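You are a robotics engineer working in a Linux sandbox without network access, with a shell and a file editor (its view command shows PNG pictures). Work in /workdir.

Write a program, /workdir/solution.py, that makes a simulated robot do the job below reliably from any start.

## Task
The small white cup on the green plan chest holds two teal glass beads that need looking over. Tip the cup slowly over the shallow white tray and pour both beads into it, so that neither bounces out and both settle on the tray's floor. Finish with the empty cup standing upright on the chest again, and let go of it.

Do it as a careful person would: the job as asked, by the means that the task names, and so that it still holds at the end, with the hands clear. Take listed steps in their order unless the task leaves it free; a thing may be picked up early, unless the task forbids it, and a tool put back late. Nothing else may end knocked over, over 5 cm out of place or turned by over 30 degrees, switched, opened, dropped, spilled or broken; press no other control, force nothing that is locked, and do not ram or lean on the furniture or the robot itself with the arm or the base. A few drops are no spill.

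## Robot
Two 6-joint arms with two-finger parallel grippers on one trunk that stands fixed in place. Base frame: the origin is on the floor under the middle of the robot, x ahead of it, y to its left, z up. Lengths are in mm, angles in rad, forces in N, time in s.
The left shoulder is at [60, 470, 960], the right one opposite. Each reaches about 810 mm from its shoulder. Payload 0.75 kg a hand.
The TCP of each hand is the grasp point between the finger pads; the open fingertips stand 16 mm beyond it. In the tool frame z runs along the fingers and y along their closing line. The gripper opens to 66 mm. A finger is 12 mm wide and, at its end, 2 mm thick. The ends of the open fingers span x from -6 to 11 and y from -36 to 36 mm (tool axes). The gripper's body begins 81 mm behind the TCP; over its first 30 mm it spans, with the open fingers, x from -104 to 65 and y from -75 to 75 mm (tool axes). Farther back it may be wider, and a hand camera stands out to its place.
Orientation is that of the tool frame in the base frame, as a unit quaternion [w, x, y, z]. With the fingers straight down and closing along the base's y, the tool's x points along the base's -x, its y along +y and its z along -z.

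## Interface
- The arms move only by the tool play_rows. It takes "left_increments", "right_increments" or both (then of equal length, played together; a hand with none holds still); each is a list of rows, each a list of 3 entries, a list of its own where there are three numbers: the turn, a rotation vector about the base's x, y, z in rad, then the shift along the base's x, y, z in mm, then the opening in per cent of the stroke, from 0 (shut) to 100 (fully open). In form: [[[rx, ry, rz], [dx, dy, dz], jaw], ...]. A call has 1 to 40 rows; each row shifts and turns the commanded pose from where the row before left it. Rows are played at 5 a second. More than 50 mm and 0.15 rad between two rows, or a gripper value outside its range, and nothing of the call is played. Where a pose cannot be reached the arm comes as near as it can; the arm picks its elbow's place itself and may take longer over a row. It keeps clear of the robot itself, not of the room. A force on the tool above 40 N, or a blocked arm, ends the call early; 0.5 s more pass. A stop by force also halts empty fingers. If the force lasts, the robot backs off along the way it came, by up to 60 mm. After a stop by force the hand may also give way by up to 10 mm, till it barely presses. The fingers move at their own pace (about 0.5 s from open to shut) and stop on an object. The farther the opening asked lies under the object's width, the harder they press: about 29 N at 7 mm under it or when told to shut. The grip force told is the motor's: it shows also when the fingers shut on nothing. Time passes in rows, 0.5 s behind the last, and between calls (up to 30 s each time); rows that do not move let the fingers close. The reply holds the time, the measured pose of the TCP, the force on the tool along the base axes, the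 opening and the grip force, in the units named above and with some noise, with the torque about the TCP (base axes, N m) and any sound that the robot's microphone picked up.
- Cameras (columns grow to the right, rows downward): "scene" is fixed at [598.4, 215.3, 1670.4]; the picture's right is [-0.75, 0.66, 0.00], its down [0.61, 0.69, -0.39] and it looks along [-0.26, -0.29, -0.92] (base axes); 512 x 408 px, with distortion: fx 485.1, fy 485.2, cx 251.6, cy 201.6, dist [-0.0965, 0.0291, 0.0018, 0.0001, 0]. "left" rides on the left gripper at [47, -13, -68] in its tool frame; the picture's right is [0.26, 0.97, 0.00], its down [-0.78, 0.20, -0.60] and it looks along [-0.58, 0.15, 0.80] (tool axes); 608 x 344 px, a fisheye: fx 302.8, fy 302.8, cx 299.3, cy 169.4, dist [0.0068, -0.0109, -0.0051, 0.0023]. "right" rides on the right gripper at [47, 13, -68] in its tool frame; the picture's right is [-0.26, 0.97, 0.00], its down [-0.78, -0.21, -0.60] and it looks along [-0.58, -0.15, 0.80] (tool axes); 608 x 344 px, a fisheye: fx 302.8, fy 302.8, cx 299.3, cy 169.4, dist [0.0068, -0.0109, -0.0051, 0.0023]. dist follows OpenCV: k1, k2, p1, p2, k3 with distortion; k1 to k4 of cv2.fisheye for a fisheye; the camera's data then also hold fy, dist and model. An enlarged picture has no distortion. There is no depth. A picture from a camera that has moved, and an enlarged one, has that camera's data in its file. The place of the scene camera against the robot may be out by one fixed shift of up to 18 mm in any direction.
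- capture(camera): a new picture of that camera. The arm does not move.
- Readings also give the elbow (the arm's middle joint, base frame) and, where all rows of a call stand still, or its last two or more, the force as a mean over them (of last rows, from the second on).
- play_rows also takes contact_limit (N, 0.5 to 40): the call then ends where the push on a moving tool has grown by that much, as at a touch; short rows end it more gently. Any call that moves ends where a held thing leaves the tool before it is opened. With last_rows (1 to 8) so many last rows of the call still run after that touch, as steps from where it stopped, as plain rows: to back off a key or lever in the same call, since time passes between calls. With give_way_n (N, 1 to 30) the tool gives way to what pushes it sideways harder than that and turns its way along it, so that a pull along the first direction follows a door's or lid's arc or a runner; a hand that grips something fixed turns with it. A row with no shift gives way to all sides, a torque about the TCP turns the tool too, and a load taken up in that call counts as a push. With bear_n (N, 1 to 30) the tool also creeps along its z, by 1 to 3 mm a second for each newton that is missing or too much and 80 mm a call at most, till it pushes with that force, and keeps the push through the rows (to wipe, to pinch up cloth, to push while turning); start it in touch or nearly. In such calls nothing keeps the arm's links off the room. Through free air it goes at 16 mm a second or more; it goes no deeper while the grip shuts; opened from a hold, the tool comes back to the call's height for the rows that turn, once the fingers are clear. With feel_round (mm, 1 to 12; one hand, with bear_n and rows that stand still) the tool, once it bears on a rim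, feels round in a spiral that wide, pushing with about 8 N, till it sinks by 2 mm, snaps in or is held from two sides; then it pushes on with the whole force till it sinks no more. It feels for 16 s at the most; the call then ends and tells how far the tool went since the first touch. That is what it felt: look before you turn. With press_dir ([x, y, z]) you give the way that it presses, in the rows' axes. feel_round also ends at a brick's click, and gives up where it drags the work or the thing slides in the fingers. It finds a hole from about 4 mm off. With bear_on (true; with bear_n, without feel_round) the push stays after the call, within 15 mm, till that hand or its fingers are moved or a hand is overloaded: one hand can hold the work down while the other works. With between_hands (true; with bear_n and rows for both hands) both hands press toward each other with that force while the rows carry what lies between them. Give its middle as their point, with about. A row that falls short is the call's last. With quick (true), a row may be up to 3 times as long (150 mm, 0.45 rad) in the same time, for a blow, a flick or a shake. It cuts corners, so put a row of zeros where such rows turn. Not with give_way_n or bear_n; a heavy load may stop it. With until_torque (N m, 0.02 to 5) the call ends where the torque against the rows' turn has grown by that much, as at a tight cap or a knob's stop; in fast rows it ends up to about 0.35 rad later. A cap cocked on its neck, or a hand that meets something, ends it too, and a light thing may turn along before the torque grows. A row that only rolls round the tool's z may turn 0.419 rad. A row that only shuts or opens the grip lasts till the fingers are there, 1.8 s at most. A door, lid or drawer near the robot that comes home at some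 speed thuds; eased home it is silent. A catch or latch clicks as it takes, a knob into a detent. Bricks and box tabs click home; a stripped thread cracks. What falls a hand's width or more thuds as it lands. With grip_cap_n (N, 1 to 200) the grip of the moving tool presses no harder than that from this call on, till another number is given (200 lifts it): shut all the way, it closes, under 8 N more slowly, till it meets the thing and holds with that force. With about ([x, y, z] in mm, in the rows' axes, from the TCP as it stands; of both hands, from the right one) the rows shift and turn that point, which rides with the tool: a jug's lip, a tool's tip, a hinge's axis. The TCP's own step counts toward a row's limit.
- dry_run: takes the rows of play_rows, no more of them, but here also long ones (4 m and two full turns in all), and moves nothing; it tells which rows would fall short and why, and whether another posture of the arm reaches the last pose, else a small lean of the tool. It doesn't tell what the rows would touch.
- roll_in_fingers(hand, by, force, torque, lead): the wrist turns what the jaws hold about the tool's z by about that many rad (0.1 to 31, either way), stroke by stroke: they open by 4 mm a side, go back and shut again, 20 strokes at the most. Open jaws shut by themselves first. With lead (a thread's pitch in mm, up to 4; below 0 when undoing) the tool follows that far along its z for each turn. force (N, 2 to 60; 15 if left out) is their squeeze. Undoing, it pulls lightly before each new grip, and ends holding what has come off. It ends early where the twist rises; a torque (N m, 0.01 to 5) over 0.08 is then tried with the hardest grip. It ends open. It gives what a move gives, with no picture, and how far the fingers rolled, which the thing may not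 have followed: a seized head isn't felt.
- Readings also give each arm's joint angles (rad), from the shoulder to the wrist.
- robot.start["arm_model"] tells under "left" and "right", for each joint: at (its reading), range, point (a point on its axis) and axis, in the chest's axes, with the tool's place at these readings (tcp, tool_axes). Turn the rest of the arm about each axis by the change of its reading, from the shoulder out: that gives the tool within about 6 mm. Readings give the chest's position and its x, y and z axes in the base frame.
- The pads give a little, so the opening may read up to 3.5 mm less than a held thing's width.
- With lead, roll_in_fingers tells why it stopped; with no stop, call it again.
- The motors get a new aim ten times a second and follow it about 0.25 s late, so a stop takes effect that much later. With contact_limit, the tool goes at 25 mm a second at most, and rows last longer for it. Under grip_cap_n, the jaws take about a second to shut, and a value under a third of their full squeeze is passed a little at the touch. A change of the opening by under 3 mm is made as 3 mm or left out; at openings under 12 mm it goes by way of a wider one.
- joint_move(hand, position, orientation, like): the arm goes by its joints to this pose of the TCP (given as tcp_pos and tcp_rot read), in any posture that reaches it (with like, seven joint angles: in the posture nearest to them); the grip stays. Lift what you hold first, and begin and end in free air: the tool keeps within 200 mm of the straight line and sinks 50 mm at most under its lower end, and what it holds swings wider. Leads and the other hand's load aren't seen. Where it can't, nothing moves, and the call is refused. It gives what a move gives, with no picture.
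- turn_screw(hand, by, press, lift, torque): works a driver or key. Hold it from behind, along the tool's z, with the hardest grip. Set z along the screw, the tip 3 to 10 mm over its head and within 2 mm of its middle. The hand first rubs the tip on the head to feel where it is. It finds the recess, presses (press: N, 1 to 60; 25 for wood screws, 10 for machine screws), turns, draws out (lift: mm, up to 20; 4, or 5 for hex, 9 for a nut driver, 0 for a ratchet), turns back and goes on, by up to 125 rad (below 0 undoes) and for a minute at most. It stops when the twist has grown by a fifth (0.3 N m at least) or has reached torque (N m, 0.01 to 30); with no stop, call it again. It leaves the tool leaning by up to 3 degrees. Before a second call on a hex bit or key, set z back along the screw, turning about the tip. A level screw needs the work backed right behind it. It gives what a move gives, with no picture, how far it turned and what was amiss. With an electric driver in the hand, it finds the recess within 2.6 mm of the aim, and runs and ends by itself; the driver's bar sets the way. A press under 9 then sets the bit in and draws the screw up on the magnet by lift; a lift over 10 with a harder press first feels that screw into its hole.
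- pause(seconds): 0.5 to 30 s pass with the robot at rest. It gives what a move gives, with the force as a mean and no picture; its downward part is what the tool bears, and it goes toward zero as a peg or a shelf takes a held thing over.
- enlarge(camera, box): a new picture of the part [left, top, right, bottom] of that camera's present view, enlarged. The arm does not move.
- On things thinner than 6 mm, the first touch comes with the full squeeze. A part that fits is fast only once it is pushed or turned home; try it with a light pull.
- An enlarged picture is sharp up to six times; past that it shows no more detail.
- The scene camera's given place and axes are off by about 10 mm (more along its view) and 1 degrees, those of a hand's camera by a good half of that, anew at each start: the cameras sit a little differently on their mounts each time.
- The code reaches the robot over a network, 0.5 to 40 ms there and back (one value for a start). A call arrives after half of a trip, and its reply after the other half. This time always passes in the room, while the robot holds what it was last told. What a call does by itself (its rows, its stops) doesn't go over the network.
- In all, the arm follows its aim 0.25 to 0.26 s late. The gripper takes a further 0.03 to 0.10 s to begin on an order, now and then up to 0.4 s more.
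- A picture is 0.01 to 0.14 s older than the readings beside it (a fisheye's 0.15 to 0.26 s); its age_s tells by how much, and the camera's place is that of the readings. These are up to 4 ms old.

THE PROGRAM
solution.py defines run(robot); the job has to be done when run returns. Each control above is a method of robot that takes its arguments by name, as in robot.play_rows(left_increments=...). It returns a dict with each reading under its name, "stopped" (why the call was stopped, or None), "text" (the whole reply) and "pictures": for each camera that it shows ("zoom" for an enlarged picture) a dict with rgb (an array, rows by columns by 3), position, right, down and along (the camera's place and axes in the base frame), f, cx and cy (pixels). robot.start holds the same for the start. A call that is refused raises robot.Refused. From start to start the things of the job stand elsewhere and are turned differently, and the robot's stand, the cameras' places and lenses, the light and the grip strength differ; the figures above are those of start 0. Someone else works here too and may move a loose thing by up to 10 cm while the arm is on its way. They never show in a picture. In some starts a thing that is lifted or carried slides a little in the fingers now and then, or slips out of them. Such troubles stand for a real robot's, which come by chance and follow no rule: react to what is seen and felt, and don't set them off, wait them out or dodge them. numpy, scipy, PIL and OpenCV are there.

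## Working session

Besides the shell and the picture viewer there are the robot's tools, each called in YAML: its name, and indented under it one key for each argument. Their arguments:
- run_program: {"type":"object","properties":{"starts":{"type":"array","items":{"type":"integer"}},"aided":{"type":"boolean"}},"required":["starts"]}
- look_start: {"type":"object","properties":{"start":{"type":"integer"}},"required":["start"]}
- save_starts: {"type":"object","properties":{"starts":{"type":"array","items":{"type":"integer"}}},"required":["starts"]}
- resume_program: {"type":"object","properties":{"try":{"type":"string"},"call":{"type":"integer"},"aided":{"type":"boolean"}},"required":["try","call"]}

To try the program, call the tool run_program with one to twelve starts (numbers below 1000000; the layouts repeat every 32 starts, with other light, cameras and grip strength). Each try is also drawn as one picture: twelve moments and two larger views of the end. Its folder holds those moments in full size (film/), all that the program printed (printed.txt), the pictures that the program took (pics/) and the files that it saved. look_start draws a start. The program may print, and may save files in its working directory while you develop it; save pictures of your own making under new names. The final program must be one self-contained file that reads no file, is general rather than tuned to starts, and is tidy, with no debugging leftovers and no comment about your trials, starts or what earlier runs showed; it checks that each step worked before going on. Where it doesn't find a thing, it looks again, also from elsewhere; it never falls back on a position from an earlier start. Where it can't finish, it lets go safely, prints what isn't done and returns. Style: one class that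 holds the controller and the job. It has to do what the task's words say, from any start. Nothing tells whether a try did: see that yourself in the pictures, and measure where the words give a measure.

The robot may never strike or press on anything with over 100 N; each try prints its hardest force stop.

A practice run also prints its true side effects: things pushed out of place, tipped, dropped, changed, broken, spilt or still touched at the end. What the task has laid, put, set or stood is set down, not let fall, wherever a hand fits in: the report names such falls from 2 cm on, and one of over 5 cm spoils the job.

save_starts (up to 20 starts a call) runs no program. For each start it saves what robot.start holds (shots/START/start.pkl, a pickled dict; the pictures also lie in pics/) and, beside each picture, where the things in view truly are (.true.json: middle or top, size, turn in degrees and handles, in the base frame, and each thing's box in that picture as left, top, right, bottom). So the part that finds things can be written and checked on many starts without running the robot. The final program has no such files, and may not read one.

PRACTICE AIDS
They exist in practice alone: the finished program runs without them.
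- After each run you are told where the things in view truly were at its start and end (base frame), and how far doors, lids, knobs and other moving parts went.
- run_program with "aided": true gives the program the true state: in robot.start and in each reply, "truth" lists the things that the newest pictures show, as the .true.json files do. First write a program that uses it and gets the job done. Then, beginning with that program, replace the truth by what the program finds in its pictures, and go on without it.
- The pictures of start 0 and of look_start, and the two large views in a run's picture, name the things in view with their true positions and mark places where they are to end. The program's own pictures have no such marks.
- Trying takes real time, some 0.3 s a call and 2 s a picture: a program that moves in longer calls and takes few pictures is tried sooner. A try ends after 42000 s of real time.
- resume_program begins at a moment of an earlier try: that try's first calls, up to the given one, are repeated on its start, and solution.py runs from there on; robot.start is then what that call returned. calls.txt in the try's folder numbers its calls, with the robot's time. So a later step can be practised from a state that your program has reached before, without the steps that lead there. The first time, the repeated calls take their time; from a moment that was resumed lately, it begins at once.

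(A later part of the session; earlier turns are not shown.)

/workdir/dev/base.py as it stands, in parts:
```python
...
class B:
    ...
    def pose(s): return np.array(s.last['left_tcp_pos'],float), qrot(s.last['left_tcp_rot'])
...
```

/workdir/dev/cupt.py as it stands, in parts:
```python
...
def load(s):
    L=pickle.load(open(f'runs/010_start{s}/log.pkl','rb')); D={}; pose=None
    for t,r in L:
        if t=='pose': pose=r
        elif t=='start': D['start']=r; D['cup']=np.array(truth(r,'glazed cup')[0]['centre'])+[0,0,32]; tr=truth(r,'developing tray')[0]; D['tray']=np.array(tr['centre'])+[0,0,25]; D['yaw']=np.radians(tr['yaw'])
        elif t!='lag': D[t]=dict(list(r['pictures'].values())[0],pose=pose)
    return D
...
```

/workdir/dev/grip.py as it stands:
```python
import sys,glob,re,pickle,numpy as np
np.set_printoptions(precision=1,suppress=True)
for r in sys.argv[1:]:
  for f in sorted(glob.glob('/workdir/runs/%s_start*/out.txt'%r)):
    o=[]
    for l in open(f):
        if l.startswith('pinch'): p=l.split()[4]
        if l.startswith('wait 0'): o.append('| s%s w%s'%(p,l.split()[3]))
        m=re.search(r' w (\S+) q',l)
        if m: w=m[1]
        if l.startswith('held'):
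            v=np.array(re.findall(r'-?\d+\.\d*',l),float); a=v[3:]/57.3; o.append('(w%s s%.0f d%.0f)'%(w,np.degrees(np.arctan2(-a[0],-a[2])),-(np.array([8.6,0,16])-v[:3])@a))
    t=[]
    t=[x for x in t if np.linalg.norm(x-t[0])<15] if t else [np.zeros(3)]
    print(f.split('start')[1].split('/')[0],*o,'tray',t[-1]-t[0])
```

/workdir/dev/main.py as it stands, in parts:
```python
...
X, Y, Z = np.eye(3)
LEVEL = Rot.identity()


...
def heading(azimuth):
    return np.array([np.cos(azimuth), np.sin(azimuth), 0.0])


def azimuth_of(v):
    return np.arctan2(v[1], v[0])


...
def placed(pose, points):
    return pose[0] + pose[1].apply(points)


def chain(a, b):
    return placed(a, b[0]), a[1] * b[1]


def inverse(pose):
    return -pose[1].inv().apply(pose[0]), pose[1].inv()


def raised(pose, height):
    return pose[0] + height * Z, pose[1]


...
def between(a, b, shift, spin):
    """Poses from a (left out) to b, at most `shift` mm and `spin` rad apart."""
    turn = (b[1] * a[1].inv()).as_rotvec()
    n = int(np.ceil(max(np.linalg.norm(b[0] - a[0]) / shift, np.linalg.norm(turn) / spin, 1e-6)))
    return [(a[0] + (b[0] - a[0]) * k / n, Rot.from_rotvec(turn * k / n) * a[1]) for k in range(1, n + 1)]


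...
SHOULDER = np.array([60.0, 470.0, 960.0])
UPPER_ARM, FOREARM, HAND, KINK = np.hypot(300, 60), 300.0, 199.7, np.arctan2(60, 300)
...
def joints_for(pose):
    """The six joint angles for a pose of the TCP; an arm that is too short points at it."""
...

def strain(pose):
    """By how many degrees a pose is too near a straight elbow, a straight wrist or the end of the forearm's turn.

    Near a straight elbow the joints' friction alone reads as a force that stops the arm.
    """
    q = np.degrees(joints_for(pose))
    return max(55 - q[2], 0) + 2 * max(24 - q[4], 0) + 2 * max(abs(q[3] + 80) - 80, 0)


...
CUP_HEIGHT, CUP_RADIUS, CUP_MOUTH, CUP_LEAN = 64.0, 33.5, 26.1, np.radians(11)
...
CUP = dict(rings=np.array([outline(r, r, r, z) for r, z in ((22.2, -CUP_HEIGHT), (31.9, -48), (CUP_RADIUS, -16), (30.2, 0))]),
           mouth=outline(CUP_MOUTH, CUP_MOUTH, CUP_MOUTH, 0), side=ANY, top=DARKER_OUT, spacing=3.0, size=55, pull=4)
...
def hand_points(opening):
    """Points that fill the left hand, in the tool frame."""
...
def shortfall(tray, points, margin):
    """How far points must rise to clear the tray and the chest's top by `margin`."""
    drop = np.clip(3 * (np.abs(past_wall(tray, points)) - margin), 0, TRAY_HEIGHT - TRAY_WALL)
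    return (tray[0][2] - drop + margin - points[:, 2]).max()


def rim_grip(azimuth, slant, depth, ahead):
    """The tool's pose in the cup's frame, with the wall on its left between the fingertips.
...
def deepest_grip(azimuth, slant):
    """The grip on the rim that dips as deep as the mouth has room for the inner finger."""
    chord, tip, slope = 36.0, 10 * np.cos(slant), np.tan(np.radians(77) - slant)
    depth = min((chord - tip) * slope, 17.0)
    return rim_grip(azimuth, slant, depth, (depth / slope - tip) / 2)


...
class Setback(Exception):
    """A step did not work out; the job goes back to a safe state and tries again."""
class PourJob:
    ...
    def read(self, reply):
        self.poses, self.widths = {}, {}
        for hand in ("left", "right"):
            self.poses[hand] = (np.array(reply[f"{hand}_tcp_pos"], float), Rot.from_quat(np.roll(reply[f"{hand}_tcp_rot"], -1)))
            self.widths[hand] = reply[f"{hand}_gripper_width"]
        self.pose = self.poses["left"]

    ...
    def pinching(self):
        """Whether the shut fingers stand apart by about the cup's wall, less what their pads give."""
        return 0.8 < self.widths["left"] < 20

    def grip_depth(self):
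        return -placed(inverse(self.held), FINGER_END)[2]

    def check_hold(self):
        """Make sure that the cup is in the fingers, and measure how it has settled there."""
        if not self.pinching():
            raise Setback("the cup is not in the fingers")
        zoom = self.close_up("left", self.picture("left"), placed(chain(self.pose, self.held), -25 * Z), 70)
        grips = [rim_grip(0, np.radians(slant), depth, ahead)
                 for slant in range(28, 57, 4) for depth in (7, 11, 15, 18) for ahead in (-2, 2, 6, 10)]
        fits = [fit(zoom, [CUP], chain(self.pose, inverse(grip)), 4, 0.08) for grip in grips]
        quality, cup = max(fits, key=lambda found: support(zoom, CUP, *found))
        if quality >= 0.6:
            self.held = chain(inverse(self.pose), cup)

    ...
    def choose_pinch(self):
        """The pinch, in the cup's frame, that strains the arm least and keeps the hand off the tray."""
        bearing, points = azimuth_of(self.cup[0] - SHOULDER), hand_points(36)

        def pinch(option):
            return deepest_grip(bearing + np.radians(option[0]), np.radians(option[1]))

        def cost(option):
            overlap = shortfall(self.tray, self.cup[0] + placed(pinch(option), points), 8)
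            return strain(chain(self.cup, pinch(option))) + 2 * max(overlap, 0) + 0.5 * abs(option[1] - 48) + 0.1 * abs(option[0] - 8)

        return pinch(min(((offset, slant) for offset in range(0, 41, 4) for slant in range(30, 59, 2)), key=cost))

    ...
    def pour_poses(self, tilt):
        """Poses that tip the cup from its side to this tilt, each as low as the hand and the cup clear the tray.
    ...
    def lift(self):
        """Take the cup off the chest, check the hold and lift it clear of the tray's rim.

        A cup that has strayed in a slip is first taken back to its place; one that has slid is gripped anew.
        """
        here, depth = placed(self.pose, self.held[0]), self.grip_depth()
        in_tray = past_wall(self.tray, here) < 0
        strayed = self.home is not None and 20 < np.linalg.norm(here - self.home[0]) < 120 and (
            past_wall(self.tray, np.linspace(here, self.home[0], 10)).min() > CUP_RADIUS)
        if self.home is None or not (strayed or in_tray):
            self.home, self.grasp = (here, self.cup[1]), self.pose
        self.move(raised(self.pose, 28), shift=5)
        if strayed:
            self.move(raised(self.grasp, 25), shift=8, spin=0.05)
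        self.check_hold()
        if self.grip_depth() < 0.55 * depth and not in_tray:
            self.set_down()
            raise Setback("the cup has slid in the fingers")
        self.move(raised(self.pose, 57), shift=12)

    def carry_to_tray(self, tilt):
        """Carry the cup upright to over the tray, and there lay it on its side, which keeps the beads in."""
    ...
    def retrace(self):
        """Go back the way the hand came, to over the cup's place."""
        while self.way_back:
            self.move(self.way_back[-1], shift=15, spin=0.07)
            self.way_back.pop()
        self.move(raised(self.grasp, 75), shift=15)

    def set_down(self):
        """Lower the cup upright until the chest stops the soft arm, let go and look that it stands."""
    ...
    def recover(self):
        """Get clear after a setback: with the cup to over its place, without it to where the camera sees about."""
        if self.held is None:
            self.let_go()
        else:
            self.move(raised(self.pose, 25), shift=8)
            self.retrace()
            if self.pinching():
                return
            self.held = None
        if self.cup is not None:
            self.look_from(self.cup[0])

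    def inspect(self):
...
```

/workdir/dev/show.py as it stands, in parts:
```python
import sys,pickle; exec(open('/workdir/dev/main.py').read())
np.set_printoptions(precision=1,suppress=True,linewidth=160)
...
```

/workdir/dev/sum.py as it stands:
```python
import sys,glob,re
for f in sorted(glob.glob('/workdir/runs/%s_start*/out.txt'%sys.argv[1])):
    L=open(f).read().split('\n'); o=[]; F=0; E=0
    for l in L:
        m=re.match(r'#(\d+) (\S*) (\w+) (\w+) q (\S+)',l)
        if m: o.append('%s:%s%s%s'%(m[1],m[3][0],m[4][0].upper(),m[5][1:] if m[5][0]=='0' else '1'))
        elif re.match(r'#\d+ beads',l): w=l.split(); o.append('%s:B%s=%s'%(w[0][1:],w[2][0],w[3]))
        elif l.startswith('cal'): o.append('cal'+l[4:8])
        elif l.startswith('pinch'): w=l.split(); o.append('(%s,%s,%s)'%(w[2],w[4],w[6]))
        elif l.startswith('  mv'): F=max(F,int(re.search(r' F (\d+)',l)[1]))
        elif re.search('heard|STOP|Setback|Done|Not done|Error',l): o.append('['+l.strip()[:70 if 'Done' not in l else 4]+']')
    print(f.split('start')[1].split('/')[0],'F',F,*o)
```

```bash
cd /workdir && cp dev/main.py dev/main_v3.py && python - <<'E'
p='dev/main.py'; s=open(p).read()
def rep(a,b):
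    global s
    assert s.count(a)==1,(s.count(a),a); s=s.replace(a,b)
rep("LEVEL = Rot.identity()\n","")
rep('''def strain(pose):''','''def hoisted(pose, height):
    """A pose raised, and drawn toward the shoulder by as much as keeps the elbow from straightening."""
    wrist = placed(pose, -HAND * Z) - SHOULDER
    overreach = max(np.linalg.norm(wrist + height * Z) - np.linalg.norm(wrist), 0)
    return pose[0] + height * Z - overreach * heading(azimuth_of(wrist)), pose[1]


def strain(pose):''')
rep("depth = min((chord - tip) * slope, 17.0)","depth = min((chord - tip) * slope, 20.0)")
rep('''for slant in range(28, 57, 4) for depth in (7, 11, 15, 18) for ahead in (-2, 2, 6, 10)]''',
    '''for slant in range(20, 57, 4) for depth in range(6, 23, 4) for ahead in (-2, 2, 6, 10)]''')
rep('''        """The pinch, in the cup's frame, that strains the arm least and keeps the hand off the tray."""''',
    '''        """The pinch, in the cup's frame, that strains the arm least and keeps the hand off the tray.

        Steep fingers dip deeper and hold better; flat ones reach farther and pour from lower down.
        """''')
rep("0.5 * abs(option[1] - 48)","0.5 * abs(option[1] - 38)")
rep('''        """Take the cup off the chest, check the hold and lift it clear of the tray's rim.
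''','''        """Take the cup off the chest and lift it clear of the tray's rim, checking the hold after each.
''')
rep('''        self.move(raised(self.pose, 28), shift=5)
        if strayed:
            self.move(raised(self.grasp, 25), shift=8, spin=0.05)
        self.check_hold()
        if self.grip_depth() < 0.55 * depth and not in_tray:
            self.set_down()
            raise Setback("the cup has slid in the fingers")
        self.move(raised(self.pose, 57), shift=12)
''','''
        def regrip_if_slid():
            self.check_hold()
            if self.grip_depth() < 0.6 * depth and not in_tray:
                self.set_down()
                raise Setback("the cup has slid in the fingers")

        self.move(hoisted(self.pose, 28), shift=5)
        if strayed:
            self.move(hoisted(self.grasp, 25), shift=8, spin=0.05)
        regrip_if_slid()
        self.move(hoisted(self.pose, 57), shift=12)
        regrip_if_slid()
''')
rep("self.move(raised(self.grasp, 75), shift=15)","self.move(hoisted(self.grasp, 75), shift=15)")
rep('''        else:
            self.move(raised(self.pose, 25), shift=8)
            self.retrace()
            if self.pinching():
                return
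            self.held = None
        if self.cup is not None:
''','''        else:
            try:
                self.move(hoisted(self.pose, 25), shift=8)
                self.retrace()
            finally:
                if not self.pinching():
                    self.held, self.way_back = None, []
        if self.held is None and self.cup is not None:
''')
open(p,'w').write(s)
E
cat > dev/plan.py <<'E'
import sys; sys.path.insert(0,'/workdir/dev')
from main import *
import glob,json,re
class J(PourJob):
    def __init__(s): s.widths={'left':7}; s.way_back=[]; s.bad=0; s.q=[]
    def move(s,*goals,shift=25.,spin=.1):
        q=joints_for(s.pose)
        for a,b in zip((s.pose,)+goals,goals):
            for p in between(a,b,shift,spin):
                n=joints_for(p); s.bad=max(s.bad,abs(n-q).max()); q=n; s.q.append(np.degrees(q))
                s.low=min(s.low,-shortfall(s.tray,placed(p,s.pts),0)) if s.pts is not None else 99
        s.pose=goals[-1]
    def wait(s,*a): pass
L=[((629,35),(503,-88,46)),((629,35),(462,-96,38)),((629,35),(468,-102,35)),((665,141),(499,1,36)),((665,141),(482,1,49)),((629,106),(456,-43,39)),((629,106),(445,-56,37)),((629,106),(441,-55,53)),((629,106),(494,11,50)),((629,106),(498,-4,45)),((629,106),(429,-60,45))]
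for c,t in L:
    j=J(); j.tray=(np.array([t[0],t[1],826.]),Rot.from_rotvec(np.radians(t[2])*Z)); j.cup=(np.r_[c,840.],Rot.identity()); p=j.choose_pinch()
    z=p[1].apply(Z); sl=np.degrees(np.arccos(-z[2]/np.cos(CUP_LEAN))); j.held=inverse(p); d=j.grip_depth()
    o=['%s %s slant %.0f d %.0f az %.0f q2 %.0f ov %.0f'%(c,t,sl,d,np.degrees(azimuth_of(z)-azimuth_of(j.cup[0]-SHOULDER)),np.degrees(joints_for(chain(j.cup,p))[2]),shortfall(j.tray,j.cup[0]+placed(p,hand_points(36)),8))]
    for sw,T in ((0,134),(12,134),(18,134),(12,148)):
        j.q=[]; j.bad=0; j.low=99; j.pts=None; j.grasp=j.pose=chain(j.cup,p); j.home=j.cup; j.way_back=[]
        s=np.radians(sl-sw); j.held=inverse(rim_grip(0,s,d,4)); j.move(hoisted(j.pose,85))
        j.pts=np.vstack([hand_points(7),placed(j.held,CUP['rings'].reshape(-1,3))])
        j.carry_to_tray(np.radians(T)); t0=np.degrees(np.arccos(chain(j.pose,j.held)[1].apply(Z)[2])); P=j.pour_poses(np.radians(T)); j.move(*P,shift=8,spin=.05); q=np.array(j.q)
        o.append('| t0 %.0f q2>%.0f q4>%.0f q3 %.0f..%.0f st%.2f cl%.0f'%(t0,q[:,2].min(),q[:,4].min(),q[:,3].min(),q[:,3].max(),j.bad,j.low))
    print(*o)
E
python dev/plan.py; python - <<'E'
import pickle,glob,numpy as np
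s=pickle.load(open(glob.glob('/workdir/shots/*/start.pkl')[0],'rb'))
print([np.degrees(j['range']).round() for j in s['arm_model']['left']['joints']] if 'joints' in s['arm_model']['left'] else s['arm_model']['left'])
E
```

```text
(629, 35) (503, -88, 46) slant 54 d 13 az 20 q2 55 ov -23 | t0 58 q2>55 q4>25 q3 -129..-40 st0.06 cl12 | t0 64 q2>55 q4>25 q3 -159..-40 st0.08 cl12 | t0 69 q2>55 q4>25 q3 -157..-40 st0.07 cl12 | t0 64 q2>55 q4>25 q3 -157..-40 st0.07 cl12
(629, 35) (462, -96, 38) slant 54 d 13 az 20 q2 55 ov -32 | t0 58 q2>55 q4>22 q3 -138..-40 st0.06 cl12 | t0 64 q2>55 q4>25 q3 -158..-40 st0.07 cl12 | t0 69 q2>55 q4>25 q3 -156..-40 st0.07 cl12 | t0 64 q2>55 q4>25 q3 -159..-40 st0.07 cl12
(629, 35) (468, -102, 35) slant 54 d 13 az 20 q2 55 ov -32 | t0 58 q2>55 q4>23 q3 -136..-40 st0.06 cl12 | t0 64 q2>55 q4>25 q3 -156..-40 st0.07 cl12 | t0 69 q2>55 q4>25 q3 -158..-40 st0.07 cl12 | t0 64 q2>55 q4>25 q3 -158..-40 st0.07 cl12
(665, 141) (499, 1, 36) slant 42 d 20 az 16 q2 55 ov -30 | t0 64 q2>55 q4>32 q3 -160..-19 st0.09 cl12 | t0 74 q2>55 q4>32 q3 -159..-19 st0.08 cl12 | t0 80 q2>55 q4>32 q3 -158..-19 st0.08 cl12 | t0 74 q2>55 q4>32 q3 -158..-19 st0.08 cl12
(665, 141) (482, 1, 49) slant 42 d 20 az 16 q2 55 ov -30 | t0 64 q2>55 q4>32 q3 -158..-19 st0.08 cl12 | t0 74 q2>55 q4>32 q3 -158..-19 st0.08 cl12 | t0 80 q2>55 q4>32 q3 -159..-19 st0.08 cl16 | t0 74 q2>55 q4>32 q3 -159..-19 st0.08 cl12
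(629, 106) (456, -43, 39) slant 38 d 20 az 22 q2 56 ov -30 | t0 67 q2>56 q4>38 q3 -159..-21 st0.09 cl12 | t0 78 q2>56 q4>38 q3 -159..-21 st0.08 cl12 | t0 85 q2>56 q4>38 q3 -158..-21 st0.08 cl14 | t0 78 q2>56 q4>38 q3 -158..-21 st0.08 cl12
(629, 106) (445, -56, 37) slant 38 d 20 az 22 q2 56 ov -30 | t0 67 q2>56 q4>38 q3 -157..-21 st0.08 cl12 | t0 78 q2>56 q4>38 q3 -157..-21 st0.08 cl12 | t0 85 q2>56 q4>38 q3 -158..-21 st0.08 cl14 | t0 78 q2>56 q4>38 q3 -159..-21 st0.08 cl12
(629, 106) (441, -55, 53) slant 38 d 20 az 22 q2 56 ov -30 | t0 67 q2>56 q4>38 q3 -148..-21 st0.08 cl12 | t0 78 q2>56 q4>38 q3 -152..-21 st0.08 cl12 | t0 85 q2>56 q4>38 q3 -155..-21 st0.08 cl17 | t0 78 q2>56 q4>38 q3 -158..-21 st0.08 cl12
(629, 106) (494, 11, 50) slant 38 d 20 az 22 q2 56 ov -21 | t0 67 q2>56 q4>37 q3 -157..-21 st0.09 cl12 | t0 78 q2>56 q4>38 q3 -157..-21 st0.08 cl12 | t0 85 q2>56 q4>38 q3 -158..-21 st0.09 cl23 | t0 78 q2>56 q4>38 q3 -159..-21 st0.08 cl12
(629, 106) (498, -4, 45) slant 38 d 20 az 22 q2 56 ov -30 | t0 67 q2>56 q4>37 q3 -157..-21 st0.09 cl12 | t0 78 q2>56 q4>38 q3 -157..-21 st0.09 cl12 | t0 85 q2>56 q4>38 q3 -159..-21 st0.09 cl18 | t0 78 q2>56 q4>38 q3 -159..-21 st0.08 cl12
(629, 106) (429, -60, 45) slant 38 d 20 az 22 q2 56 ov -30 | t0 67 q2>56 q4>38 q3 -157..-21 st0.08 cl12 | t0 78 q2>56 q4>38 q3 -157..-21 st0.08 cl12 | t0 85 q2>56 q4>38 q3 -159..-21 st0.08 cl19 | t0 78 q2>56 q4>38 q3 -159..-21 st0.08 cl12
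{'at': [0.87895, 0.14975, 0.0, 1.30847, 0.00227, 1.69663, 0.87598], 'range': [[-3.05433, 3.05433], [-1.81514, 1.22173], [0.0, 0.0], [0.03491, 3.10669], [-3.05433, 3.05433], [-1.8326, 2.19911], [-3.05433, 3.05433]], 'point': [[60.0, 470.0, -48.0], [60.0, 470.0, 0.0], [60.0, 470.0, 0.0], [126.1, 390.2, 287.8], [252.9, 237.1, 310.2], [316.3, 160.6, 321.4], [315.2, 161.6, 216.7]], 'axis': [[0.0, 0.0, -1.0], [0.7701, 0.638, 0.0], [0.0, 0.0, 0.0], [0.7701, 0.638, 0.0], [-0.6339, 0.7652, -0.1122], [0.7702, 0.6378, -0.0022], [0.0103, -0.009, 0.9999]], 'slides': [False, False, False, False, False, False, False], 'tcp': [314.3, 162.4, 121.7], 'tool_axes': [[-1.0, 0.0023, 0.0095], [0.0024, 1.0, 0.009], [-0.0095, 0.009, -0.9999]]}
```

```bash
cd /workdir && cat dev/main.py dev/debug.py > solution.py && python -c "import solution"
```

```text
(no output)
```

run_program:
  starts: [163,202,249,200,143,231,228,219,241,245]
  aided: true

```text
start 163: the program ran to its end; ended at 112 s after 66 calls; force stops 0; side effects: none; picture: runs/024_start163/film.png
truly, at the start (base frame, mm): glazed cup middle [629.0, 106.0, 808.0], turned 45.0 degrees; developing tray middle [497.0, -2.0, 801.0], turned 49.0 degrees; barrel bead middle [623.0, 100.0, 787.0], turned 45.0 degrees; light box power switch middle [439.0, -213.0, 789.0], turned to -0.0 degrees (shut 0.0, open 50.0)
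truly, at the end (base frame, mm): glazed cup middle [649.0, 99.0, 808.0], turned 47.0 degrees; developing tray middle [497.0, -2.0, 801.0], turned 49.0 degrees; barrel bead middle [410.0, -8.0, 785.0], turned -114.0 degrees; barrel bead middle [524.0, 56.0, 785.0], turned -16.0 degrees; light box power switch middle [439.0, -213.0, 789.0], turned to -0.0 degrees (shut 0.0, open 50.0); record player speed dial middle [806.0, 134.0, 857.0], turned to 0.0 degrees (shut 0.0, open 60.0); tracing sheet middle [608.0, -226.0, 812.0], turned 45.0 degrees; plan chest prints drawer middle [743.0, 63.0, 702.0], slid to 0.0 (shut 0.0, open 403.0); light box middle [608.0, -226.0, 793.0], turned -135.0 degrees
truly, parts that move: light box power switch turns from 0 (shut) to 50 (open) degrees: -0 at the start, -0 to -0 on the way, -0 at the end; record player speed dial turns from 0 (shut) to 60 (open) degrees: 0 at the start, 0 to 0 on the way, 0 at the end; plan chest prints drawer slides from 0 (shut) to 403 (open) mm: 0 at the start, 0 to 0 on the way, 0 at the end; plan chest postcards drawer slides from 0 (shut) to 403 (open) mm: 0 at the start, 0 to 0 on the way, 0 at the end; record player cue lever turns from 0 (shut) to 50 (open) degrees: 0 at the start, 0 to 0 on the way, 0 at the end; record player tone arm turns from 0 (shut) to 32 (open) degrees: 0 at the start, 0 to 0 on the way, 0 at the end; plan chest paintings drawer slides from 0 (shut) to 403 (open) mm: 0 at the start, 0 to 0 on the way, 0 at the end; record player platter turns from 0 (shut) to 360 (open) degrees: 0 at the start, 0 to 0 on the way, 0 at the end

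start 202: the program ran to its end; ended at 105 s after 66 calls; force stops 0; side effects: none; picture: runs/024_start202/film.png
truly, at the start (base frame, mm): glazed cup middle [629.0, 106.0, 808.0], turned 45.0 degrees; developing tray middle [478.0, -16.0, 801.0], turned -135.0 degrees; barrel bead middle [636.0, 112.0, 787.0], turned 45.0 degrees; barrel bead middle [623.0, 100.0, 787.0], turned 45.0 degrees; light box power switch middle [439.0, -213.0, 789.0], turned to -0.0 degrees (shut 0.0, open 50.0); tracing sheet middle [608.0, -226.0, 812.0], turned 45.0 degrees
truly, at the end (base frame, mm): glazed cup middle [638.0, 105.0, 808.0], turned 47.0 degrees; developing tray middle [478.0, -16.0, 801.0], turned -135.0 degrees; barrel bead middle [456.0, 61.0, 785.0], turned 59.0 degrees; barrel bead middle [483.0, -76.0, 785.0], turned -44.0 degrees; light box power switch middle [439.0, -213.0, 789.0], turned to -0.0 degrees (shut 0.0, open 50.0); record player speed dial middle [806.0, 134.0, 857.0], turned to 0.0 degrees (shut 0.0, open 60.0); plan chest prints drawer middle [743.0, 63.0, 702.0], slid to 0.0 (shut 0.0, open 403.0); tracing sheet middle [608.0, -226.0, 812.0], turned 45.0 degrees; light box middle [608.0, -226.0, 793.0], turned -135.0 degrees
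truly, parts that move: light box power switch turns from 0 (shut) to 50 (open) degrees: -0 at the start, -0 to -0 on the way, -0 at the end; record player speed dial turns from 0 (shut) to 60 (open) degrees: 0 at the start, 0 to 0 on the way, 0 at the end; plan chest prints drawer slides from 0 (shut) to 403 (open) mm: 0 at the start, 0 to 0 on the way, 0 at the end; plan chest postcards drawer slides from 0 (shut) to 403 (open) mm: 0 at the start, 0 to 0 on the way, 0 at the end; record player cue lever turns from 0 (shut) to 50 (open) degrees: 0 at the start, 0 to 0 on the way, 0 at the end; record player tone arm turns from 0 (shut) to 32 (open) degrees: 0 at the start, 0 to 0 on the way, 0 at the end; record player platter turns from 0 (shut) to 360 (open) degrees: 0 at the start, 0 to 0 on the way, 0 at the end; plan chest paintings drawer slides from 0 (shut) to 403 (open) mm: 0 at the start, 0 to 0 on the way, 0 at the end

start 249: the program ran to its end; ended at 113 s after 67 calls; force stops 0; side effects: none; picture: runs/024_start249/film.png
truly, at the start (base frame, mm): glazed cup middle [629.0, 106.0, 808.0], turned 45.0 degrees; developing tray middle [488.0, 10.0, 801.0], turned -136.0 degrees; light box power switch middle [439.0, -213.0, 789.0], turned to -0.0 degrees (shut 0.0, open 50.0)
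truly, at the end (base frame, mm): glazed cup middle [640.0, 102.0, 808.0], turned 52.0 degrees; developing tray middle [488.0, 10.0, 801.0], turned -136.0 degrees; barrel bead middle [469.0, -56.0, 785.0], turned -39.0 degrees; barrel bead middle [528.0, 73.0, 785.0], turned -143.0 degrees; light box power switch middle [439.0, -213.0, 789.0], turned to -0.0 degrees (shut 0.0, open 50.0); record player speed dial middle [806.0, 134.0, 857.0], turned to 0.0 degrees (shut 0.0, open 60.0); tracing sheet middle [608.0, -226.0, 812.0], turned 45.0 degrees; plan chest prints drawer middle [743.0, 63.0, 702.0], slid to 0.0 (shut 0.0, open 403.0); light box middle [608.0, -226.0, 793.0], turned -135.0 degrees
truly, parts that move: light box power switch turns from 0 (shut) to 50 (open) degrees: -0 at the start, -0 to -0 on the way, -0 at the end; record player speed dial turns from 0 (shut) to 60 (open) degrees: 0 at the start, 0 to 0 on the way, 0 at the end; plan chest prints drawer slides from 0 (shut) to 403 (open) mm: 0 at the start, 0 to 0 on the way, 0 at the end; plan chest postcards drawer slides from 0 (shut) to 403 (open) mm: 0 at the start, 0 to 0 on the way, 0 at the end; record player cue lever turns from 0 (shut) to 50 (open) degrees: 0 at the start, 0 to 0 on the way, 0 at the end; record player tone arm turns from 0 (shut) to 32 (open) degrees: 0 at the start, 0 to 0 on the way, 0 at the end; record player platter turns from 0 (shut) to 360 (open) degrees: 0 at the start, 0 to 0 on the way, 0 at the end; plan chest paintings drawer slides from 0 (shut) to 403 (open) mm: 0 at the start, 0 to 0 on the way, 0 at the end

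start 200: the program ran to its end; ended at 101 s after 66 calls; force stops 0; side effects: none; picture: runs/024_start200/film.png
truly, at the start (base frame, mm): glazed cup middle [629.0, 106.0, 808.0], turned 45.0 degrees; developing tray middle [498.0, -4.0, 801.0], turned 47.0 degrees; barrel bead middle [623.0, 100.0, 787.0], turned 45.0 degrees; light box power switch middle [439.0, -213.0, 789.0], turned to -0.0 degrees (shut 0.0, open 50.0)
truly, at the end (base frame, mm): glazed cup middle [645.0, 99.0, 808.0], turned 42.0 degrees; developing tray middle [498.0, -4.0, 801.0], turned 47.0 degrees; barrel bead middle [505.0, 27.0, 785.0], turned 130.0 degrees; barrel bead middle [480.0, -110.0, 787.0], turned 91.0 degrees; light box power switch middle [439.0, -213.0, 789.0], turned to -0.0 degrees (shut 0.0, open 50.0); record player speed dial middle [806.0, 134.0, 857.0], turned to 0.0 degrees (shut 0.0, open 60.0); plan chest prints drawer middle [743.0, 63.0, 702.0], slid to 0.0 (shut 0.0, open 403.0); tracing sheet middle [608.0, -226.0, 812.0], turned 45.0 degrees; light box middle [608.0, -226.0, 793.0], turned -135.0 degrees
truly, parts that move: light box power switch turns from 0 (shut) to 50 (open) degrees: -0 at the start, -0 to -0 on the way, -0 at the end; record player speed dial turns from 0 (shut) to 60 (open) degrees: 0 at the start, 0 to 0 on the way, 0 at the end; plan chest prints drawer slides from 0 (shut) to 403 (open) mm: 0 at the start, 0 to 0 on the way, 0 at the end; plan chest postcards drawer slides from 0 (shut) to 403 (open) mm: 0 at the start, 0 to 0 on the way, 0 at the end; record player cue lever turns from 0 (shut) to 50 (open) degrees: 0 at the start, 0 to 0 on the way, 0 at the end; record player tone arm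 turns from 0 (shut) to 32 (open) degrees: 0 at the start, 0 to 0 on the way, 0 at the end; record player platter turns from 0 (shut) to 360 (open) degrees: 0 at the start, 0 to 0 on the way, 0 at the end; plan chest paintings drawer slides from 0 (shut) to 403 (open) mm: 0 at the start, 0 to 0 on the way, 0 at the end

start 143: the program ran to its end; ended at 106 s after 67 calls; force stops 0; side effects: none; picture: runs/024_start143/film.png
truly, at the start (base frame, mm): glazed cup middle [629.0, 106.0, 808.0], turned 45.0 degrees; developing tray middle [443.0, -55.0, 801.0], turned -127.0 degrees; barrel bead middle [623.0, 100.0, 787.0], turned 45.0 degrees; light box power switch middle [439.0, -213.0, 789.0], turned to -0.0 degrees (shut 0.0, open 50.0)
truly, at the end (base frame, mm): glazed cup middle [646.0, 104.0, 808.0], turned 38.0 degrees; developing tray middle [443.0, -55.0, 801.0], turned -127.0 degrees; barrel bead middle [447.0, -11.0, 785.0], turned 44.0 degrees; barrel bead middle [443.0, -108.0, 785.0], turned 6.0 degrees; record player speed dial middle [806.0, 134.0, 857.0], turned to 0.0 degrees (shut 0.0, open 60.0); light box power switch middle [439.0, -213.0, 789.0], turned to -0.0 degrees (shut 0.0, open 50.0); plan chest prints drawer middle [743.0, 63.0, 702.0], slid to 0.0 (shut 0.0, open 403.0); tracing sheet middle [608.0, -226.0, 812.0], turned 45.0 degrees
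truly, parts that move: light box power switch turns from 0 (shut) to 50 (open) degrees: -0 at the start, -0 to -0 on the way, -0 at the end; record player speed dial turns from 0 (shut) to 60 (open) degrees: 0 at the start, 0 to 0 on the way, 0 at the end; plan chest prints drawer slides from 0 (shut) to 403 (open) mm: 0 at the start, 0 to 0 on the way, 0 at the end; plan chest postcards drawer slides from 0 (shut) to 403 (open) mm: 0 at the start, 0 to 0 on the way, 0 at the end; record player cue lever turns from 0 (shut) to 50 (open) degrees: 0 at the start, 0 to 0 on the way, 0 at the end; record player tone arm turns from 0 (shut) to 32 (open) degrees: 0 at the start, 0 to 0 on the way, 0 at the end; record player platter turns from 0 (shut) to 360 (open) degrees: 0 at the start, 0 to 0 on the way, 0 at the end; plan chest paintings drawer slides from 0 (shut) to 403 (open) mm: 0 at the start, 0 to 0 on the way, 0 at the end

start 231: the program ran to its end; ended at 104 s after 66 calls; force stops 0; side effects: none; picture: runs/024_start231/film.png
truly, at the start (base frame, mm): glazed cup middle [629.0, 106.0, 808.0], turned 45.0 degrees; developing tray middle [441.0, -55.0, 801.0], turned -127.0 degrees; barrel bead middle [623.0, 100.0, 787.0], turned 45.0 degrees; light box power switch middle [439.0, -213.0, 789.0], turned to -0.0 degrees (shut 0.0, open 50.0)
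truly, at the end (base frame, mm): glazed cup middle [641.0, 103.0, 808.0], turned 38.0 degrees; developing tray middle [441.0, -55.0, 801.0], turned -127.0 degrees; barrel bead middle [352.0, -50.0, 787.0], turned -142.0 degrees; barrel bead middle [450.0, -100.0, 787.0], turned 180.0 degrees; light box power switch middle [439.0, -213.0, 789.0], turned to -0.0 degrees (shut 0.0, open 50.0); record player speed dial middle [806.0, 134.0, 857.0], turned to 0.0 degrees (shut 0.0, open 60.0); plan chest prints drawer middle [743.0, 63.0, 702.0], slid to 0.0 (shut 0.0, open 403.0); tracing sheet middle [608.0, -226.0, 812.0], turned 45.0 degrees; light box middle [608.0, -226.0, 793.0], turned -135.0 degrees
truly, parts that move: light box power switch turns from 0 (shut) to 50 (open) degrees: -0 at the start, -0 to -0 on the way, -0 at the end; record player speed dial turns from 0 (shut) to 60 (open) degrees: 0 at the start, 0 to 0 on the way, 0 at the end; plan chest prints drawer slides from 0 (shut) to 403 (open) mm: 0 at the start, 0 to 0 on the way, 0 at the end; plan chest postcards drawer slides from 0 (shut) to 403 (open) mm: 0 at the start, 0 to 0 on the way, 0 at the end; record player cue lever turns from 0 (shut) to 50 (open) degrees: 0 at the start, 0 to 0 on the way, 0 at the end; record player tone arm turns from 0 (shut) to 32 (open) degrees: 0 at the start, 0 to 0 on the way, 0 at the end; record player platter turns from 0 (shut) to 360 (open) degrees: 0 at the start, 0 to 0 on the way, 0 at the end; plan chest paintings drawer slides from 0 (shut) to 403 (open) mm: 0 at the start, 0 to 0 on the way, 0 at the end

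start 228: the program ran to its end; ended at 102 s after 66 calls; force stops 0; side effects: none; picture: runs/024_start228/film.png
truly, at the start (base frame, mm): glazed cup middle [665.0, 141.0, 808.0], turned 45.0 degrees; developing tray middle [499.0, 1.0, 801.0], turned 36.0 degrees; barrel bead middle [658.0, 135.0, 787.0], turned 45.0 degrees; light box power switch middle [474.0, -177.0, 789.0], turned to -0.0 degrees (shut 0.0, open 50.0)
truly, at the end (base frame, mm): glazed cup middle [680.0, 135.0, 808.0], turned 55.0 degrees; developing tray middle [498.0, 1.0, 801.0], turned 36.0 degrees; barrel bead middle [399.0, -16.0, 787.0], turned 149.0 degrees; barrel bead middle [479.0, -45.0, 785.0], turned 30.0 degrees; light box power switch middle [474.0, -177.0, 789.0], turned to -0.0 degrees (shut 0.0, open 50.0); record player speed dial middle [841.0, 170.0, 857.0], turned to 0.0 degrees (shut 0.0, open 60.0); plan chest prints drawer middle [778.0, 98.0, 702.0], slid to 0.0 (shut 0.0, open 403.0); tracing sheet middle [643.0, -191.0, 812.0], turned 45.0 degrees; light box middle [643.0, -191.0, 793.0], turned -135.0 degrees
truly, parts that move: light box power switch turns from 0 (shut) to 50 (open) degrees: -0 at the start, -0 to -0 on the way, -0 at the end; record player speed dial turns from 0 (shut) to 60 (open) degrees: 0 at the start, 0 to 0 on the way, 0 at the end; plan chest prints drawer slides from 0 (shut) to 403 (open) mm: 0 at the start, 0 to 0 on the way, 0 at the end; plan chest postcards drawer slides from 0 (shut) to 403 (open) mm: 0 at the start, 0 to 0 on the way, 0 at the end; record player cue lever turns from 0 (shut) to 50 (open) degrees: 0 at the start, 0 to 0 on the way, 0 at the end; record player tone arm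 turns from 0 (shut) to 32 (open) degrees: 0 at the start, 0 to 0 on the way, 0 at the end; plan chest paintings drawer slides from 0 (shut) to 403 (open) mm: 0 at the start, 0 to 0 on the way, 0 at the end; record player platter turns from 0 (shut) to 360 (open) degrees: 0 at the start, 0 to 0 on the way, 0 at the end

start 219: the program ran to its end; ended at 103 s after 66 calls; force stops 0; side effects: none; picture: runs/024_start219/film.png
truly, at the start (base frame, mm): glazed cup middle [629.0, 106.0, 808.0], turned 45.0 degrees; developing tray middle [445.0, -56.0, 801.0], turned -143.0 degrees; barrel bead middle [623.0, 100.0, 787.0], turned 45.0 degrees; light box power switch middle [439.0, -213.0, 789.0], turned to -0.0 degrees (shut 0.0, open 50.0)
truly, at the end (base frame, mm): glazed cup middle [643.0, 99.0, 808.0], turned 37.0 degrees; developing tray middle [445.0, -56.0, 801.0], turned -143.0 degrees; barrel bead middle [495.0, 32.0, 787.0], turned -11.0 degrees; barrel bead middle [456.0, -34.0, 785.0], turned -32.0 degrees; record player speed dial middle [806.0, 134.0, 857.0], turned to 0.0 degrees (shut 0.0, open 60.0); light box power switch middle [439.0, -213.0, 789.0], turned to -0.0 degrees (shut 0.0, open 50.0); plan chest prints drawer middle [743.0, 63.0, 702.0], slid to 0.0 (shut 0.0, open 403.0); tracing sheet middle [608.0, -226.0, 812.0], turned 45.0 degrees; light box middle [608.0, -226.0, 793.0], turned -135.0 degrees
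truly, parts that move: light box power switch turns from 0 (shut) to 50 (open) degrees: -0 at the start, -0 to -0 on the way, -0 at the end; record player speed dial turns from 0 (shut) to 60 (open) degrees: 0 at the start, 0 to 0 on the way, 0 at the end; plan chest prints drawer slides from 0 (shut) to 403 (open) mm: 0 at the start, 0 to 0 on the way, 0 at the end; plan chest postcards drawer slides from 0 (shut) to 403 (open) mm: 0 at the start, 0 to 0 on the way, 0 at the end; record player cue lever turns from 0 (shut) to 50 (open) degrees: 0 at the start, 0 to 0 on the way, 0 at the end; record player tone arm turns from 0 (shut) to 32 (open) degrees: 0 at the start, 0 to 0 on the way, 0 at the end; plan chest paintings drawer slides from 0 (shut) to 403 (open) mm: 0 at the start, 0 to 0 on the way, 0 at the end; record player platter turns from 0 (shut) to 360 (open) degrees: 0 at the start, 0 to 0 on the way, 0 at the end

start 241: the program ran to its end; ended at 105 s after 66 calls; force stops 0; side effects: none; picture: runs/024_start241/film.png
truly, at the start (base frame, mm): glazed cup middle [629.0, 106.0, 808.0], turned 45.0 degrees; developing tray middle [494.0, 11.0, 801.0], turned 50.0 degrees; barrel bead middle [636.0, 112.0, 787.0], turned 45.0 degrees; barrel bead middle [623.0, 100.0, 787.0], turned 45.0 degrees; light box power switch middle [439.0, -213.0, 789.0], turned to -0.0 degrees (shut 0.0, open 50.0)
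truly, at the end (base frame, mm): glazed cup middle [641.0, 101.0, 808.0], turned 41.0 degrees; developing tray middle [494.0, 11.0, 801.0], turned 50.0 degrees; barrel bead middle [554.0, -16.0, 787.0], turned 48.0 degrees; barrel bead middle [494.0, 64.0, 787.0], turned -96.0 degrees; light box power switch middle [439.0, -213.0, 789.0], turned to -0.0 degrees (shut 0.0, open 50.0); record player speed dial middle [806.0, 134.0, 857.0], turned to 0.0 degrees (shut 0.0, open 60.0); plan chest prints drawer middle [743.0, 63.0, 702.0], slid to 0.0 (shut 0.0, open 403.0); tracing sheet middle [608.0, -226.0, 812.0], turned 45.0 degrees; light box middle [608.0, -226.0, 793.0], turned -135.0 degrees
truly, parts that move: light box power switch turns from 0 (shut) to 50 (open) degrees: -0 at the start, -0 to -0 on the way, -0 at the end; record player speed dial turns from 0 (shut) to 60 (open) degrees: 0 at the start, 0 to 0 on the way, 0 at the end; plan chest prints drawer slides from 0 (shut) to 403 (open) mm: 0 at the start, 0 to 0 on the way, 0 at the end; plan chest postcards drawer slides from 0 (shut) to 403 (open) mm: 0 at the start, 0 to 0 on the way, 0 at the end; record player cue lever turns from 0 (shut) to 50 (open) degrees: 0 at the start, 0 to 0 on the way, 0 at the end; record player tone arm turns from 0 (shut) to 32 (open) degrees: 0 at the start, 0 to 0 on the way, 0 at the end; record player platter turns from 0 (shut) to 360 (open) degrees: 0 at the start, 0 to 0 on the way, 0 at the end; plan chest paintings drawer slides from 0 (shut) to 403 (open) mm: 0 at the start, 0 to 0 on the way, 0 at the end

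start 245: the program ran to its end; ended at 100 s after 67 calls; force stops 0; side effects: none; picture: runs/024_start245/film.png
truly, at the start (base frame, mm): glazed cup middle [629.0, 35.0, 808.0], turned 45.0 degrees; developing tray middle [462.0, -96.0, 801.0], turned 38.0 degrees; barrel bead middle [636.0, 42.0, 787.0], turned 45.0 degrees; barrel bead middle [623.0, 29.0, 787.0], turned 45.0 degrees; light box power switch middle [439.0, -283.0, 789.0], turned to -0.0 degrees (shut 0.0, open 50.0)
truly, at the end (base frame, mm): glazed cup middle [637.0, 32.0, 808.0], turned 49.0 degrees; developing tray middle [462.0, -96.0, 801.0], turned 38.0 degrees; barrel bead middle [512.0, -70.0, 785.0], turned 161.0 degrees; barrel bead middle [478.0, 4.0, 787.0], turned 25.0 degrees; light box power switch middle [439.0, -283.0, 789.0], turned to -0.0 degrees (shut 0.0, open 50.0); record player speed dial middle [806.0, 63.0, 857.0], turned to 0.0 degrees (shut 0.0, open 60.0); plan chest prints drawer middle [743.0, -8.0, 702.0], slid to 0.0 (shut 0.0, open 403.0); tracing sheet middle [608.0, -297.0, 812.0], turned 45.0 degrees; light box middle [608.0, -297.0, 793.0], turned -135.0 degrees
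truly, parts that move: light box power switch turns from 0 (shut) to 50 (open) degrees: -0 at the start, -0 to -0 on the way, -0 at the end; record player speed dial turns from 0 (shut) to 60 (open) degrees: 0 at the start, 0 to 0 on the way, 0 at the end; plan chest prints drawer slides from 0 (shut) to 403 (open) mm: 0 at the start, 0 to 0 on the way, 0 at the end; plan chest postcards drawer slides from 0 (shut) to 403 (open) mm: 0 at the start, 0 to 0 on the way, 0 at the end; record player cue lever turns from 0 (shut) to 50 (open) degrees: 0 at the start, 0 to 0 on the way, 0 at the end; record player tone arm turns from 0 (shut) to 32 (open) degrees: 0 at the start, 0 to 0 on the way, 0 at the end; plan chest paintings drawer slides from 0 (shut) to 403 (open) mm: 0 at the start, 0 to 0 on the way, 0 at the end; record player platter turns from 0 (shut) to 360 (open) degrees: 0 at the start, 0 to 0 on the way, 0 at the end
```

```bash
cd /workdir && python dev/sum.py 024; python dev/grip.py 024; for s in 163 200 143; do echo == $s; grep -E "set_down|wait 52|truth" runs/024_start$s/out.txt | tail -13 | cut -c1-170; done
```

```text
143 F 26 0:sC1 1:sT.85 cal0.99 2:lC1 3:rT.95 4:rC.92 (22,38,-31) 5:lC.89 6:rT.87 (22,38,-31) 7:lC.70 8:lC.68 9:lC.68 10:lC.72 11:rT.60 12:rC.77 [heard: thud, thud] 13:lC.80 14:lC.86 15:rT.89 16:Br=2 [Done]
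163 F 28 0:sC1 1:sT.83 cal0.98 2:lC.99 3:rT.87 4:rC.79 (22,38,-31) 5:lC.70 6:rT.86 (21,40,-31) 7:lC.71 8:lC.85 9:lC.83 10:lC.77 11:rT.76 12:rC.77 [heard: thud, thud] 13:lC.76 14:lC.74 15:rT.88 16:Br=2 [Done]
200 F 28 0:sC1 1:sT.87 cal0.98 2:lC1 3:rT.93 4:rC.78 (22,38,-31) 5:lC.82 6:rT.90 (22,38,-31) 7:lC.81 8:lC.73 9:lC.73 10:lC.76 11:rT.67 12:rC.72 [heard: thud] 13:lC.76 14:lC.85 15:rT.90 16:Br=2 [Done]
202 F 25 0:sC.98 1:sT.94 cal0.99 2:lC.98 3:rT.91 4:rC.91 (22,38,-31) 5:lC.90 6:rT.92 (22,38,-31) 7:lC.81 8:lC.67 9:lC.75 10:lC.78 11:rT.72 12:rC.76 [heard: thud] [heard: thud] 13:lC.70 14:lC.87 15:rT.91 16:Br=2 [Done]
219 F 26 0:sC.99 1:sT.87 cal0.98 2:lC1 3:rT.77 4:rC.89 (22,38,-31) 5:lC.90 6:rT.73 (18,38,-31) 7:lC.87 8:lC.91 9:lC.89 10:lC.78 11:rT.60 12:rC.70 [heard: thud, thud] 13:lC.86 14:lC.92 15:rT.76 16:Br=2 [Done]
228 F 30 0:sC1 1:sT.89 cal0.92 2:lC.96 3:rT.77 4:rC.89 (17,40,-31) 5:lC.79 6:rT.78 (16,42,-31) 7:lC.75 8:lC.86 9:lC.79 10:lC.76 11:rT.65 12:rC.73 [heard: thud] [heard: thud] 13:lC.82 14:lC.83 15:rT.76 16:Br=2 [Done]
231 F 28 0:sC.98 1:sT.84 cal0.99 2:lC1 3:rT.97 4:rC.94 (22,38,-31) 5:lC.89 6:rT.95 (22,38,-31) 7:lC.83 8:lC.87 9:lC.85 10:lC.70 11:rT.73 12:rC.77 [heard: thud, thud] 13:lC.83 14:lC.91 15:rT.93 16:Br=2 [Done]
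241 F 27 0:sC1 1:sT.81 cal0.99 2:lC1 3:rT.80 4:rC.74 (22,38,-21) 5:lC.92 6:rT.80 (22,38,-22) 7:lC.89 8:lC.84 9:lC.87 10:lC.79 11:rT.59 12:rC.76 [heard: thud] 13:lC.84 14:lC.91 15:rT.79 16:Br=2 [Done]
245 F 29 0:sC1 1:sT.93 cal0.98 2:lC1 3:rT.94 4:rC.95 (17,50,-36) 5:lC.83 6:rT.95 (20,54,-34) 7:lC.75 8:lC.73 9:lC.84 10:lC.68 11:rT.81 12:rC.81 [heard: thud] 13:lC.82 14:lC.82 15:rT.94 16:Br=2 [Done]
249 F 27 0:sC.99 1:sT.85 cal1.00 2:lC.99 3:rT.90 4:rC.78 (22,38,-29) 5:lC.83 6:rT.85 (22,38,-28) 7:lC.64 8:lC.73 9:lC.69 10:lC.66 11:rT.65 12:rC.80 [heard: thud] 13:lC.75 14:lC.84 15:rT.88 16:Br=2 [Done]
143 | s38 w10.2 (w7.4 s24 d25) (w7.4 s23 d24) (w3.8 s21 d23) (w3.5 s19 d20) tray [0. 0. 0.]
163 | s40 w8.6 (w8.4 s38 d20) (w6.7 s38 d20) (w6.3 s28 d19) (w3.1 s22 d15) tray [0. 0. 0.]
200 | s38 w7.0 (w5.6 s28 d18) (w5.6 s30 d18) (w5.2 s28 d18) (w3.5 s25 d18) tray [0. 0. 0.]
202 | s38 w7.4 (w5.8 s32 d19) (w5.8 s27 d17) (w5.4 s28 d18) (w5.4 s26 d17) tray [0. 0. 0.]
219 | s38 w8.1 (w6.6 s31 d18) (w6.5 s31 d18) (w4.7 s28 d18) (w2.9 s27 d7) tray [0. 0. 0.]
228 | s42 w8.0 (w5.9 s31 d18) (w5.9 s31 d17) (w5.3 s30 d18) (w5.2 s30 d17) tray [0. 0. 0.]
231 | s38 w7.0 (w5.3 s27 d19) (w5.3 s27 d19) (w4.2 s26 d19) (w2.8 s25 d16) tray [0. 0. 0.]
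241 | s38 w6.9 (w6.9 s38 d19) (w5.1 s26 d18) (w3.3 s28 d17) (w3.3 s26 d17) tray [0. 0. 0.]
245 | s54 w8.5 (w6.6 s45 d12) (w6.5 s45 d12) (w5.6 s46 d12) (w4.5 s44 d11) tray [0. 0. 0.]
249 | s38 w9.9 (w7.4 s26 d22) (w7.2 s26 d21) (w6.7 s22 d21) (w6.5 s21 d20) tray [0. 0. 0.]
== 163
     truth [('glaz', [633.0, 108.0, 808.0], 0), ('deve', [497.0, -2.0, 801.0], 0)]
     truth [('glaz', [489.0, 23.0, 898.0], 64), ('deve', [497.0, -2.0, 801.0], 0), ('barr', [507.0, 33.0, 885.0], 65)]
     truth [('glaz', [507.0, 25.0, 985.0], 127), ('deve', [497.0, -2.0, 801.0], 0), ('barr', [410.0, -8.0, 785.0], 0), ('barr', [524.0, 56.0, 785.0], 180)]
#13 check_hold<set_down left cup q 0.76 
  mv t99 set_down [644. 123. 856.] err [-1.1  0.5 -0.1] F 27 w 3.1 q [ 54. -31.  41.  24.]
  mv t101 set_down [644. 123. 836.] err [ 3.6 -1.2 10.8] F 25 w 3.1 q [ 54. -31.  39.  25.]
  mv t102 set_down [647. 122. 849.] err [-0.5  0.2 -2.1] F 22 w 3.1 q [ 53. -30.  40.  24.]
     truth [('glaz', [643.0, 102.0, 813.0], 16), ('deve', [497.0, -2.0, 801.0], 0), ('barr', [410.0, -8.0, 785.0], 0)]
wait 52.0 w 34.0
     truth [('glaz', [649.0, 99.0, 808.0], 0), ('deve', [497.0, -2.0, 801.0], 0), ('barr', [410.0, -8.0, 785.0], 0)]
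  mv t106 let_go<set_down [620. 120. 899.] err [ 0.1 -0.4  2.4] F 17 w 34.0 q [ 60. -31.  42.  25.]
#14 see_cup<set_down left cup q 0.74 [648.  99. 839.] d [15.7 -2.6 -1.6] ang 0.4
     truth [('glaz', [649.0, 99.0, 808.0], 0), ('deve', [497.0, -2.0, 801.0], 0), ('barr', [410.0, -8.0, 785.0], 0), ('barr', [524.0, 56.0, 785.0], 180)]
== 200
     truth [('glaz', [631.0, 108.0, 808.0], 1), ('deve', [498.0, -4.0, 801.0], 0)]
     truth [('glaz', [481.0, -9.0, 910.0], 77), ('deve', [498.0, -4.0, 801.0], 0)]
     truth [('glaz', [495.0, 18.0, 993.0], 134), ('deve', [498.0, -4.0, 801.0], 0), ('barr', [505.0, 27.0, 785.0], 0), ('barr', [480.0, -110.0, 787.0], 90)]
#13 check_hold<set_down left cup q 0.76 
  mv t90 set_down [646. 136. 853.] err [-1.3  2.1 -0.8] F 22 w 3.5 q [ 55. -17.  40.  15.]
  mv t92 set_down [646. 136. 833.] err [ 3.2 -1.4  9.1] F 24 w 3.5 q [ 54. -17.  39.  15.]
  mv t93 set_down [649. 134. 844.] err [-0.2 -1.7  1.2] F 8 w 3.5 q [ 53. -17.  39.  15.]
     truth [('glaz', [638.0, 102.0, 814.0], 9), ('deve', [498.0, -4.0, 801.0], 0), ('barr', [480.0, -110.0, 787.0], 90)]
wait 52.0 w 34.3
     truth [('glaz', [645.0, 99.0, 808.0], 0), ('deve', [498.0, -4.0, 801.0], 0), ('barr', [480.0, -110.0, 787.0], 90)]
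  mv t98 let_go<set_down [627. 135. 899.] err [ 1.3 -1.7 -1.3] F 28 w 34.3 q [ 59. -17.  42.  15.]
#14 see_cup<set_down left cup q 0.85 [643. 103. 840.] d [ 9.7 -8.1 -5.4] ang 0.4
     truth [('glaz', [645.0, 99.0, 808.0], 0), ('deve', [498.0, -4.0, 801.0], 0), ('barr', [505.0, 27.0, 785.0], 0), ('barr', [480.0, -110.0, 787.0], 90)]
== 143
     truth [('glaz', [628.0, 109.0, 810.0], 6), ('deve', [443.0, -55.0, 801.0], 0)]
     truth [('glaz', [442.0, -63.0, 904.0], 89), ('deve', [443.0, -55.0, 801.0], 0)]
     truth [('glaz', [438.0, -34.0, 1012.0], 133), ('deve', [443.0, -55.0, 801.0], 0), ('barr', [447.0, -11.0, 785.0], 180), ('barr', [443.0, -108.0, 785.0], 0)]
#13 check_hold<set_down left cup q 0.80 
  mv t94 set_down [645. 136. 847.] err [-0.3 -0.5 -1.6] F 26 w 3.5 q [ 54. -20.  41.  18.]
  mv t96 set_down [645. 136. 827.] err [ 3.7  1.4 14.5] F 13 w 3.5 q [ 54. -21.  39.  18.]
  mv t97 set_down [649. 137. 843.] err [-0.3  0.  -1.8] F 9 w 3.5 q [ 54. -20.  39.  19.]
     truth [('glaz', [638.0, 107.0, 813.0], 15), ('deve', [443.0, -55.0, 801.0], 0), ('barr', [443.0, -108.0, 785.0], 0)]
wait 52.0 w 34.6
     truth [('glaz', [644.0, 105.0, 810.0], 6), ('deve', [443.0, -55.0, 801.0], 0), ('barr', [443.0, -108.0, 785.0], 0)]
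  mv t102 let_go<set_down [625. 138. 895.] err [0.8 0.4 2.4] F 25 w 34.6 q [ 60. -21.  42.  19.]
#14 see_cup<set_down left cup q 0.86 [646. 109. 838.] d [13.8 -6.2 -3.5] ang 0.6
     truth [('glaz', [646.0, 104.0, 808.0], 0), ('deve', [443.0, -55.0, 801.0], 0), ('barr', [447.0, -11.0, 785.0], 180), ('barr', [443.0, -108.0, 785.0], 0)]
```

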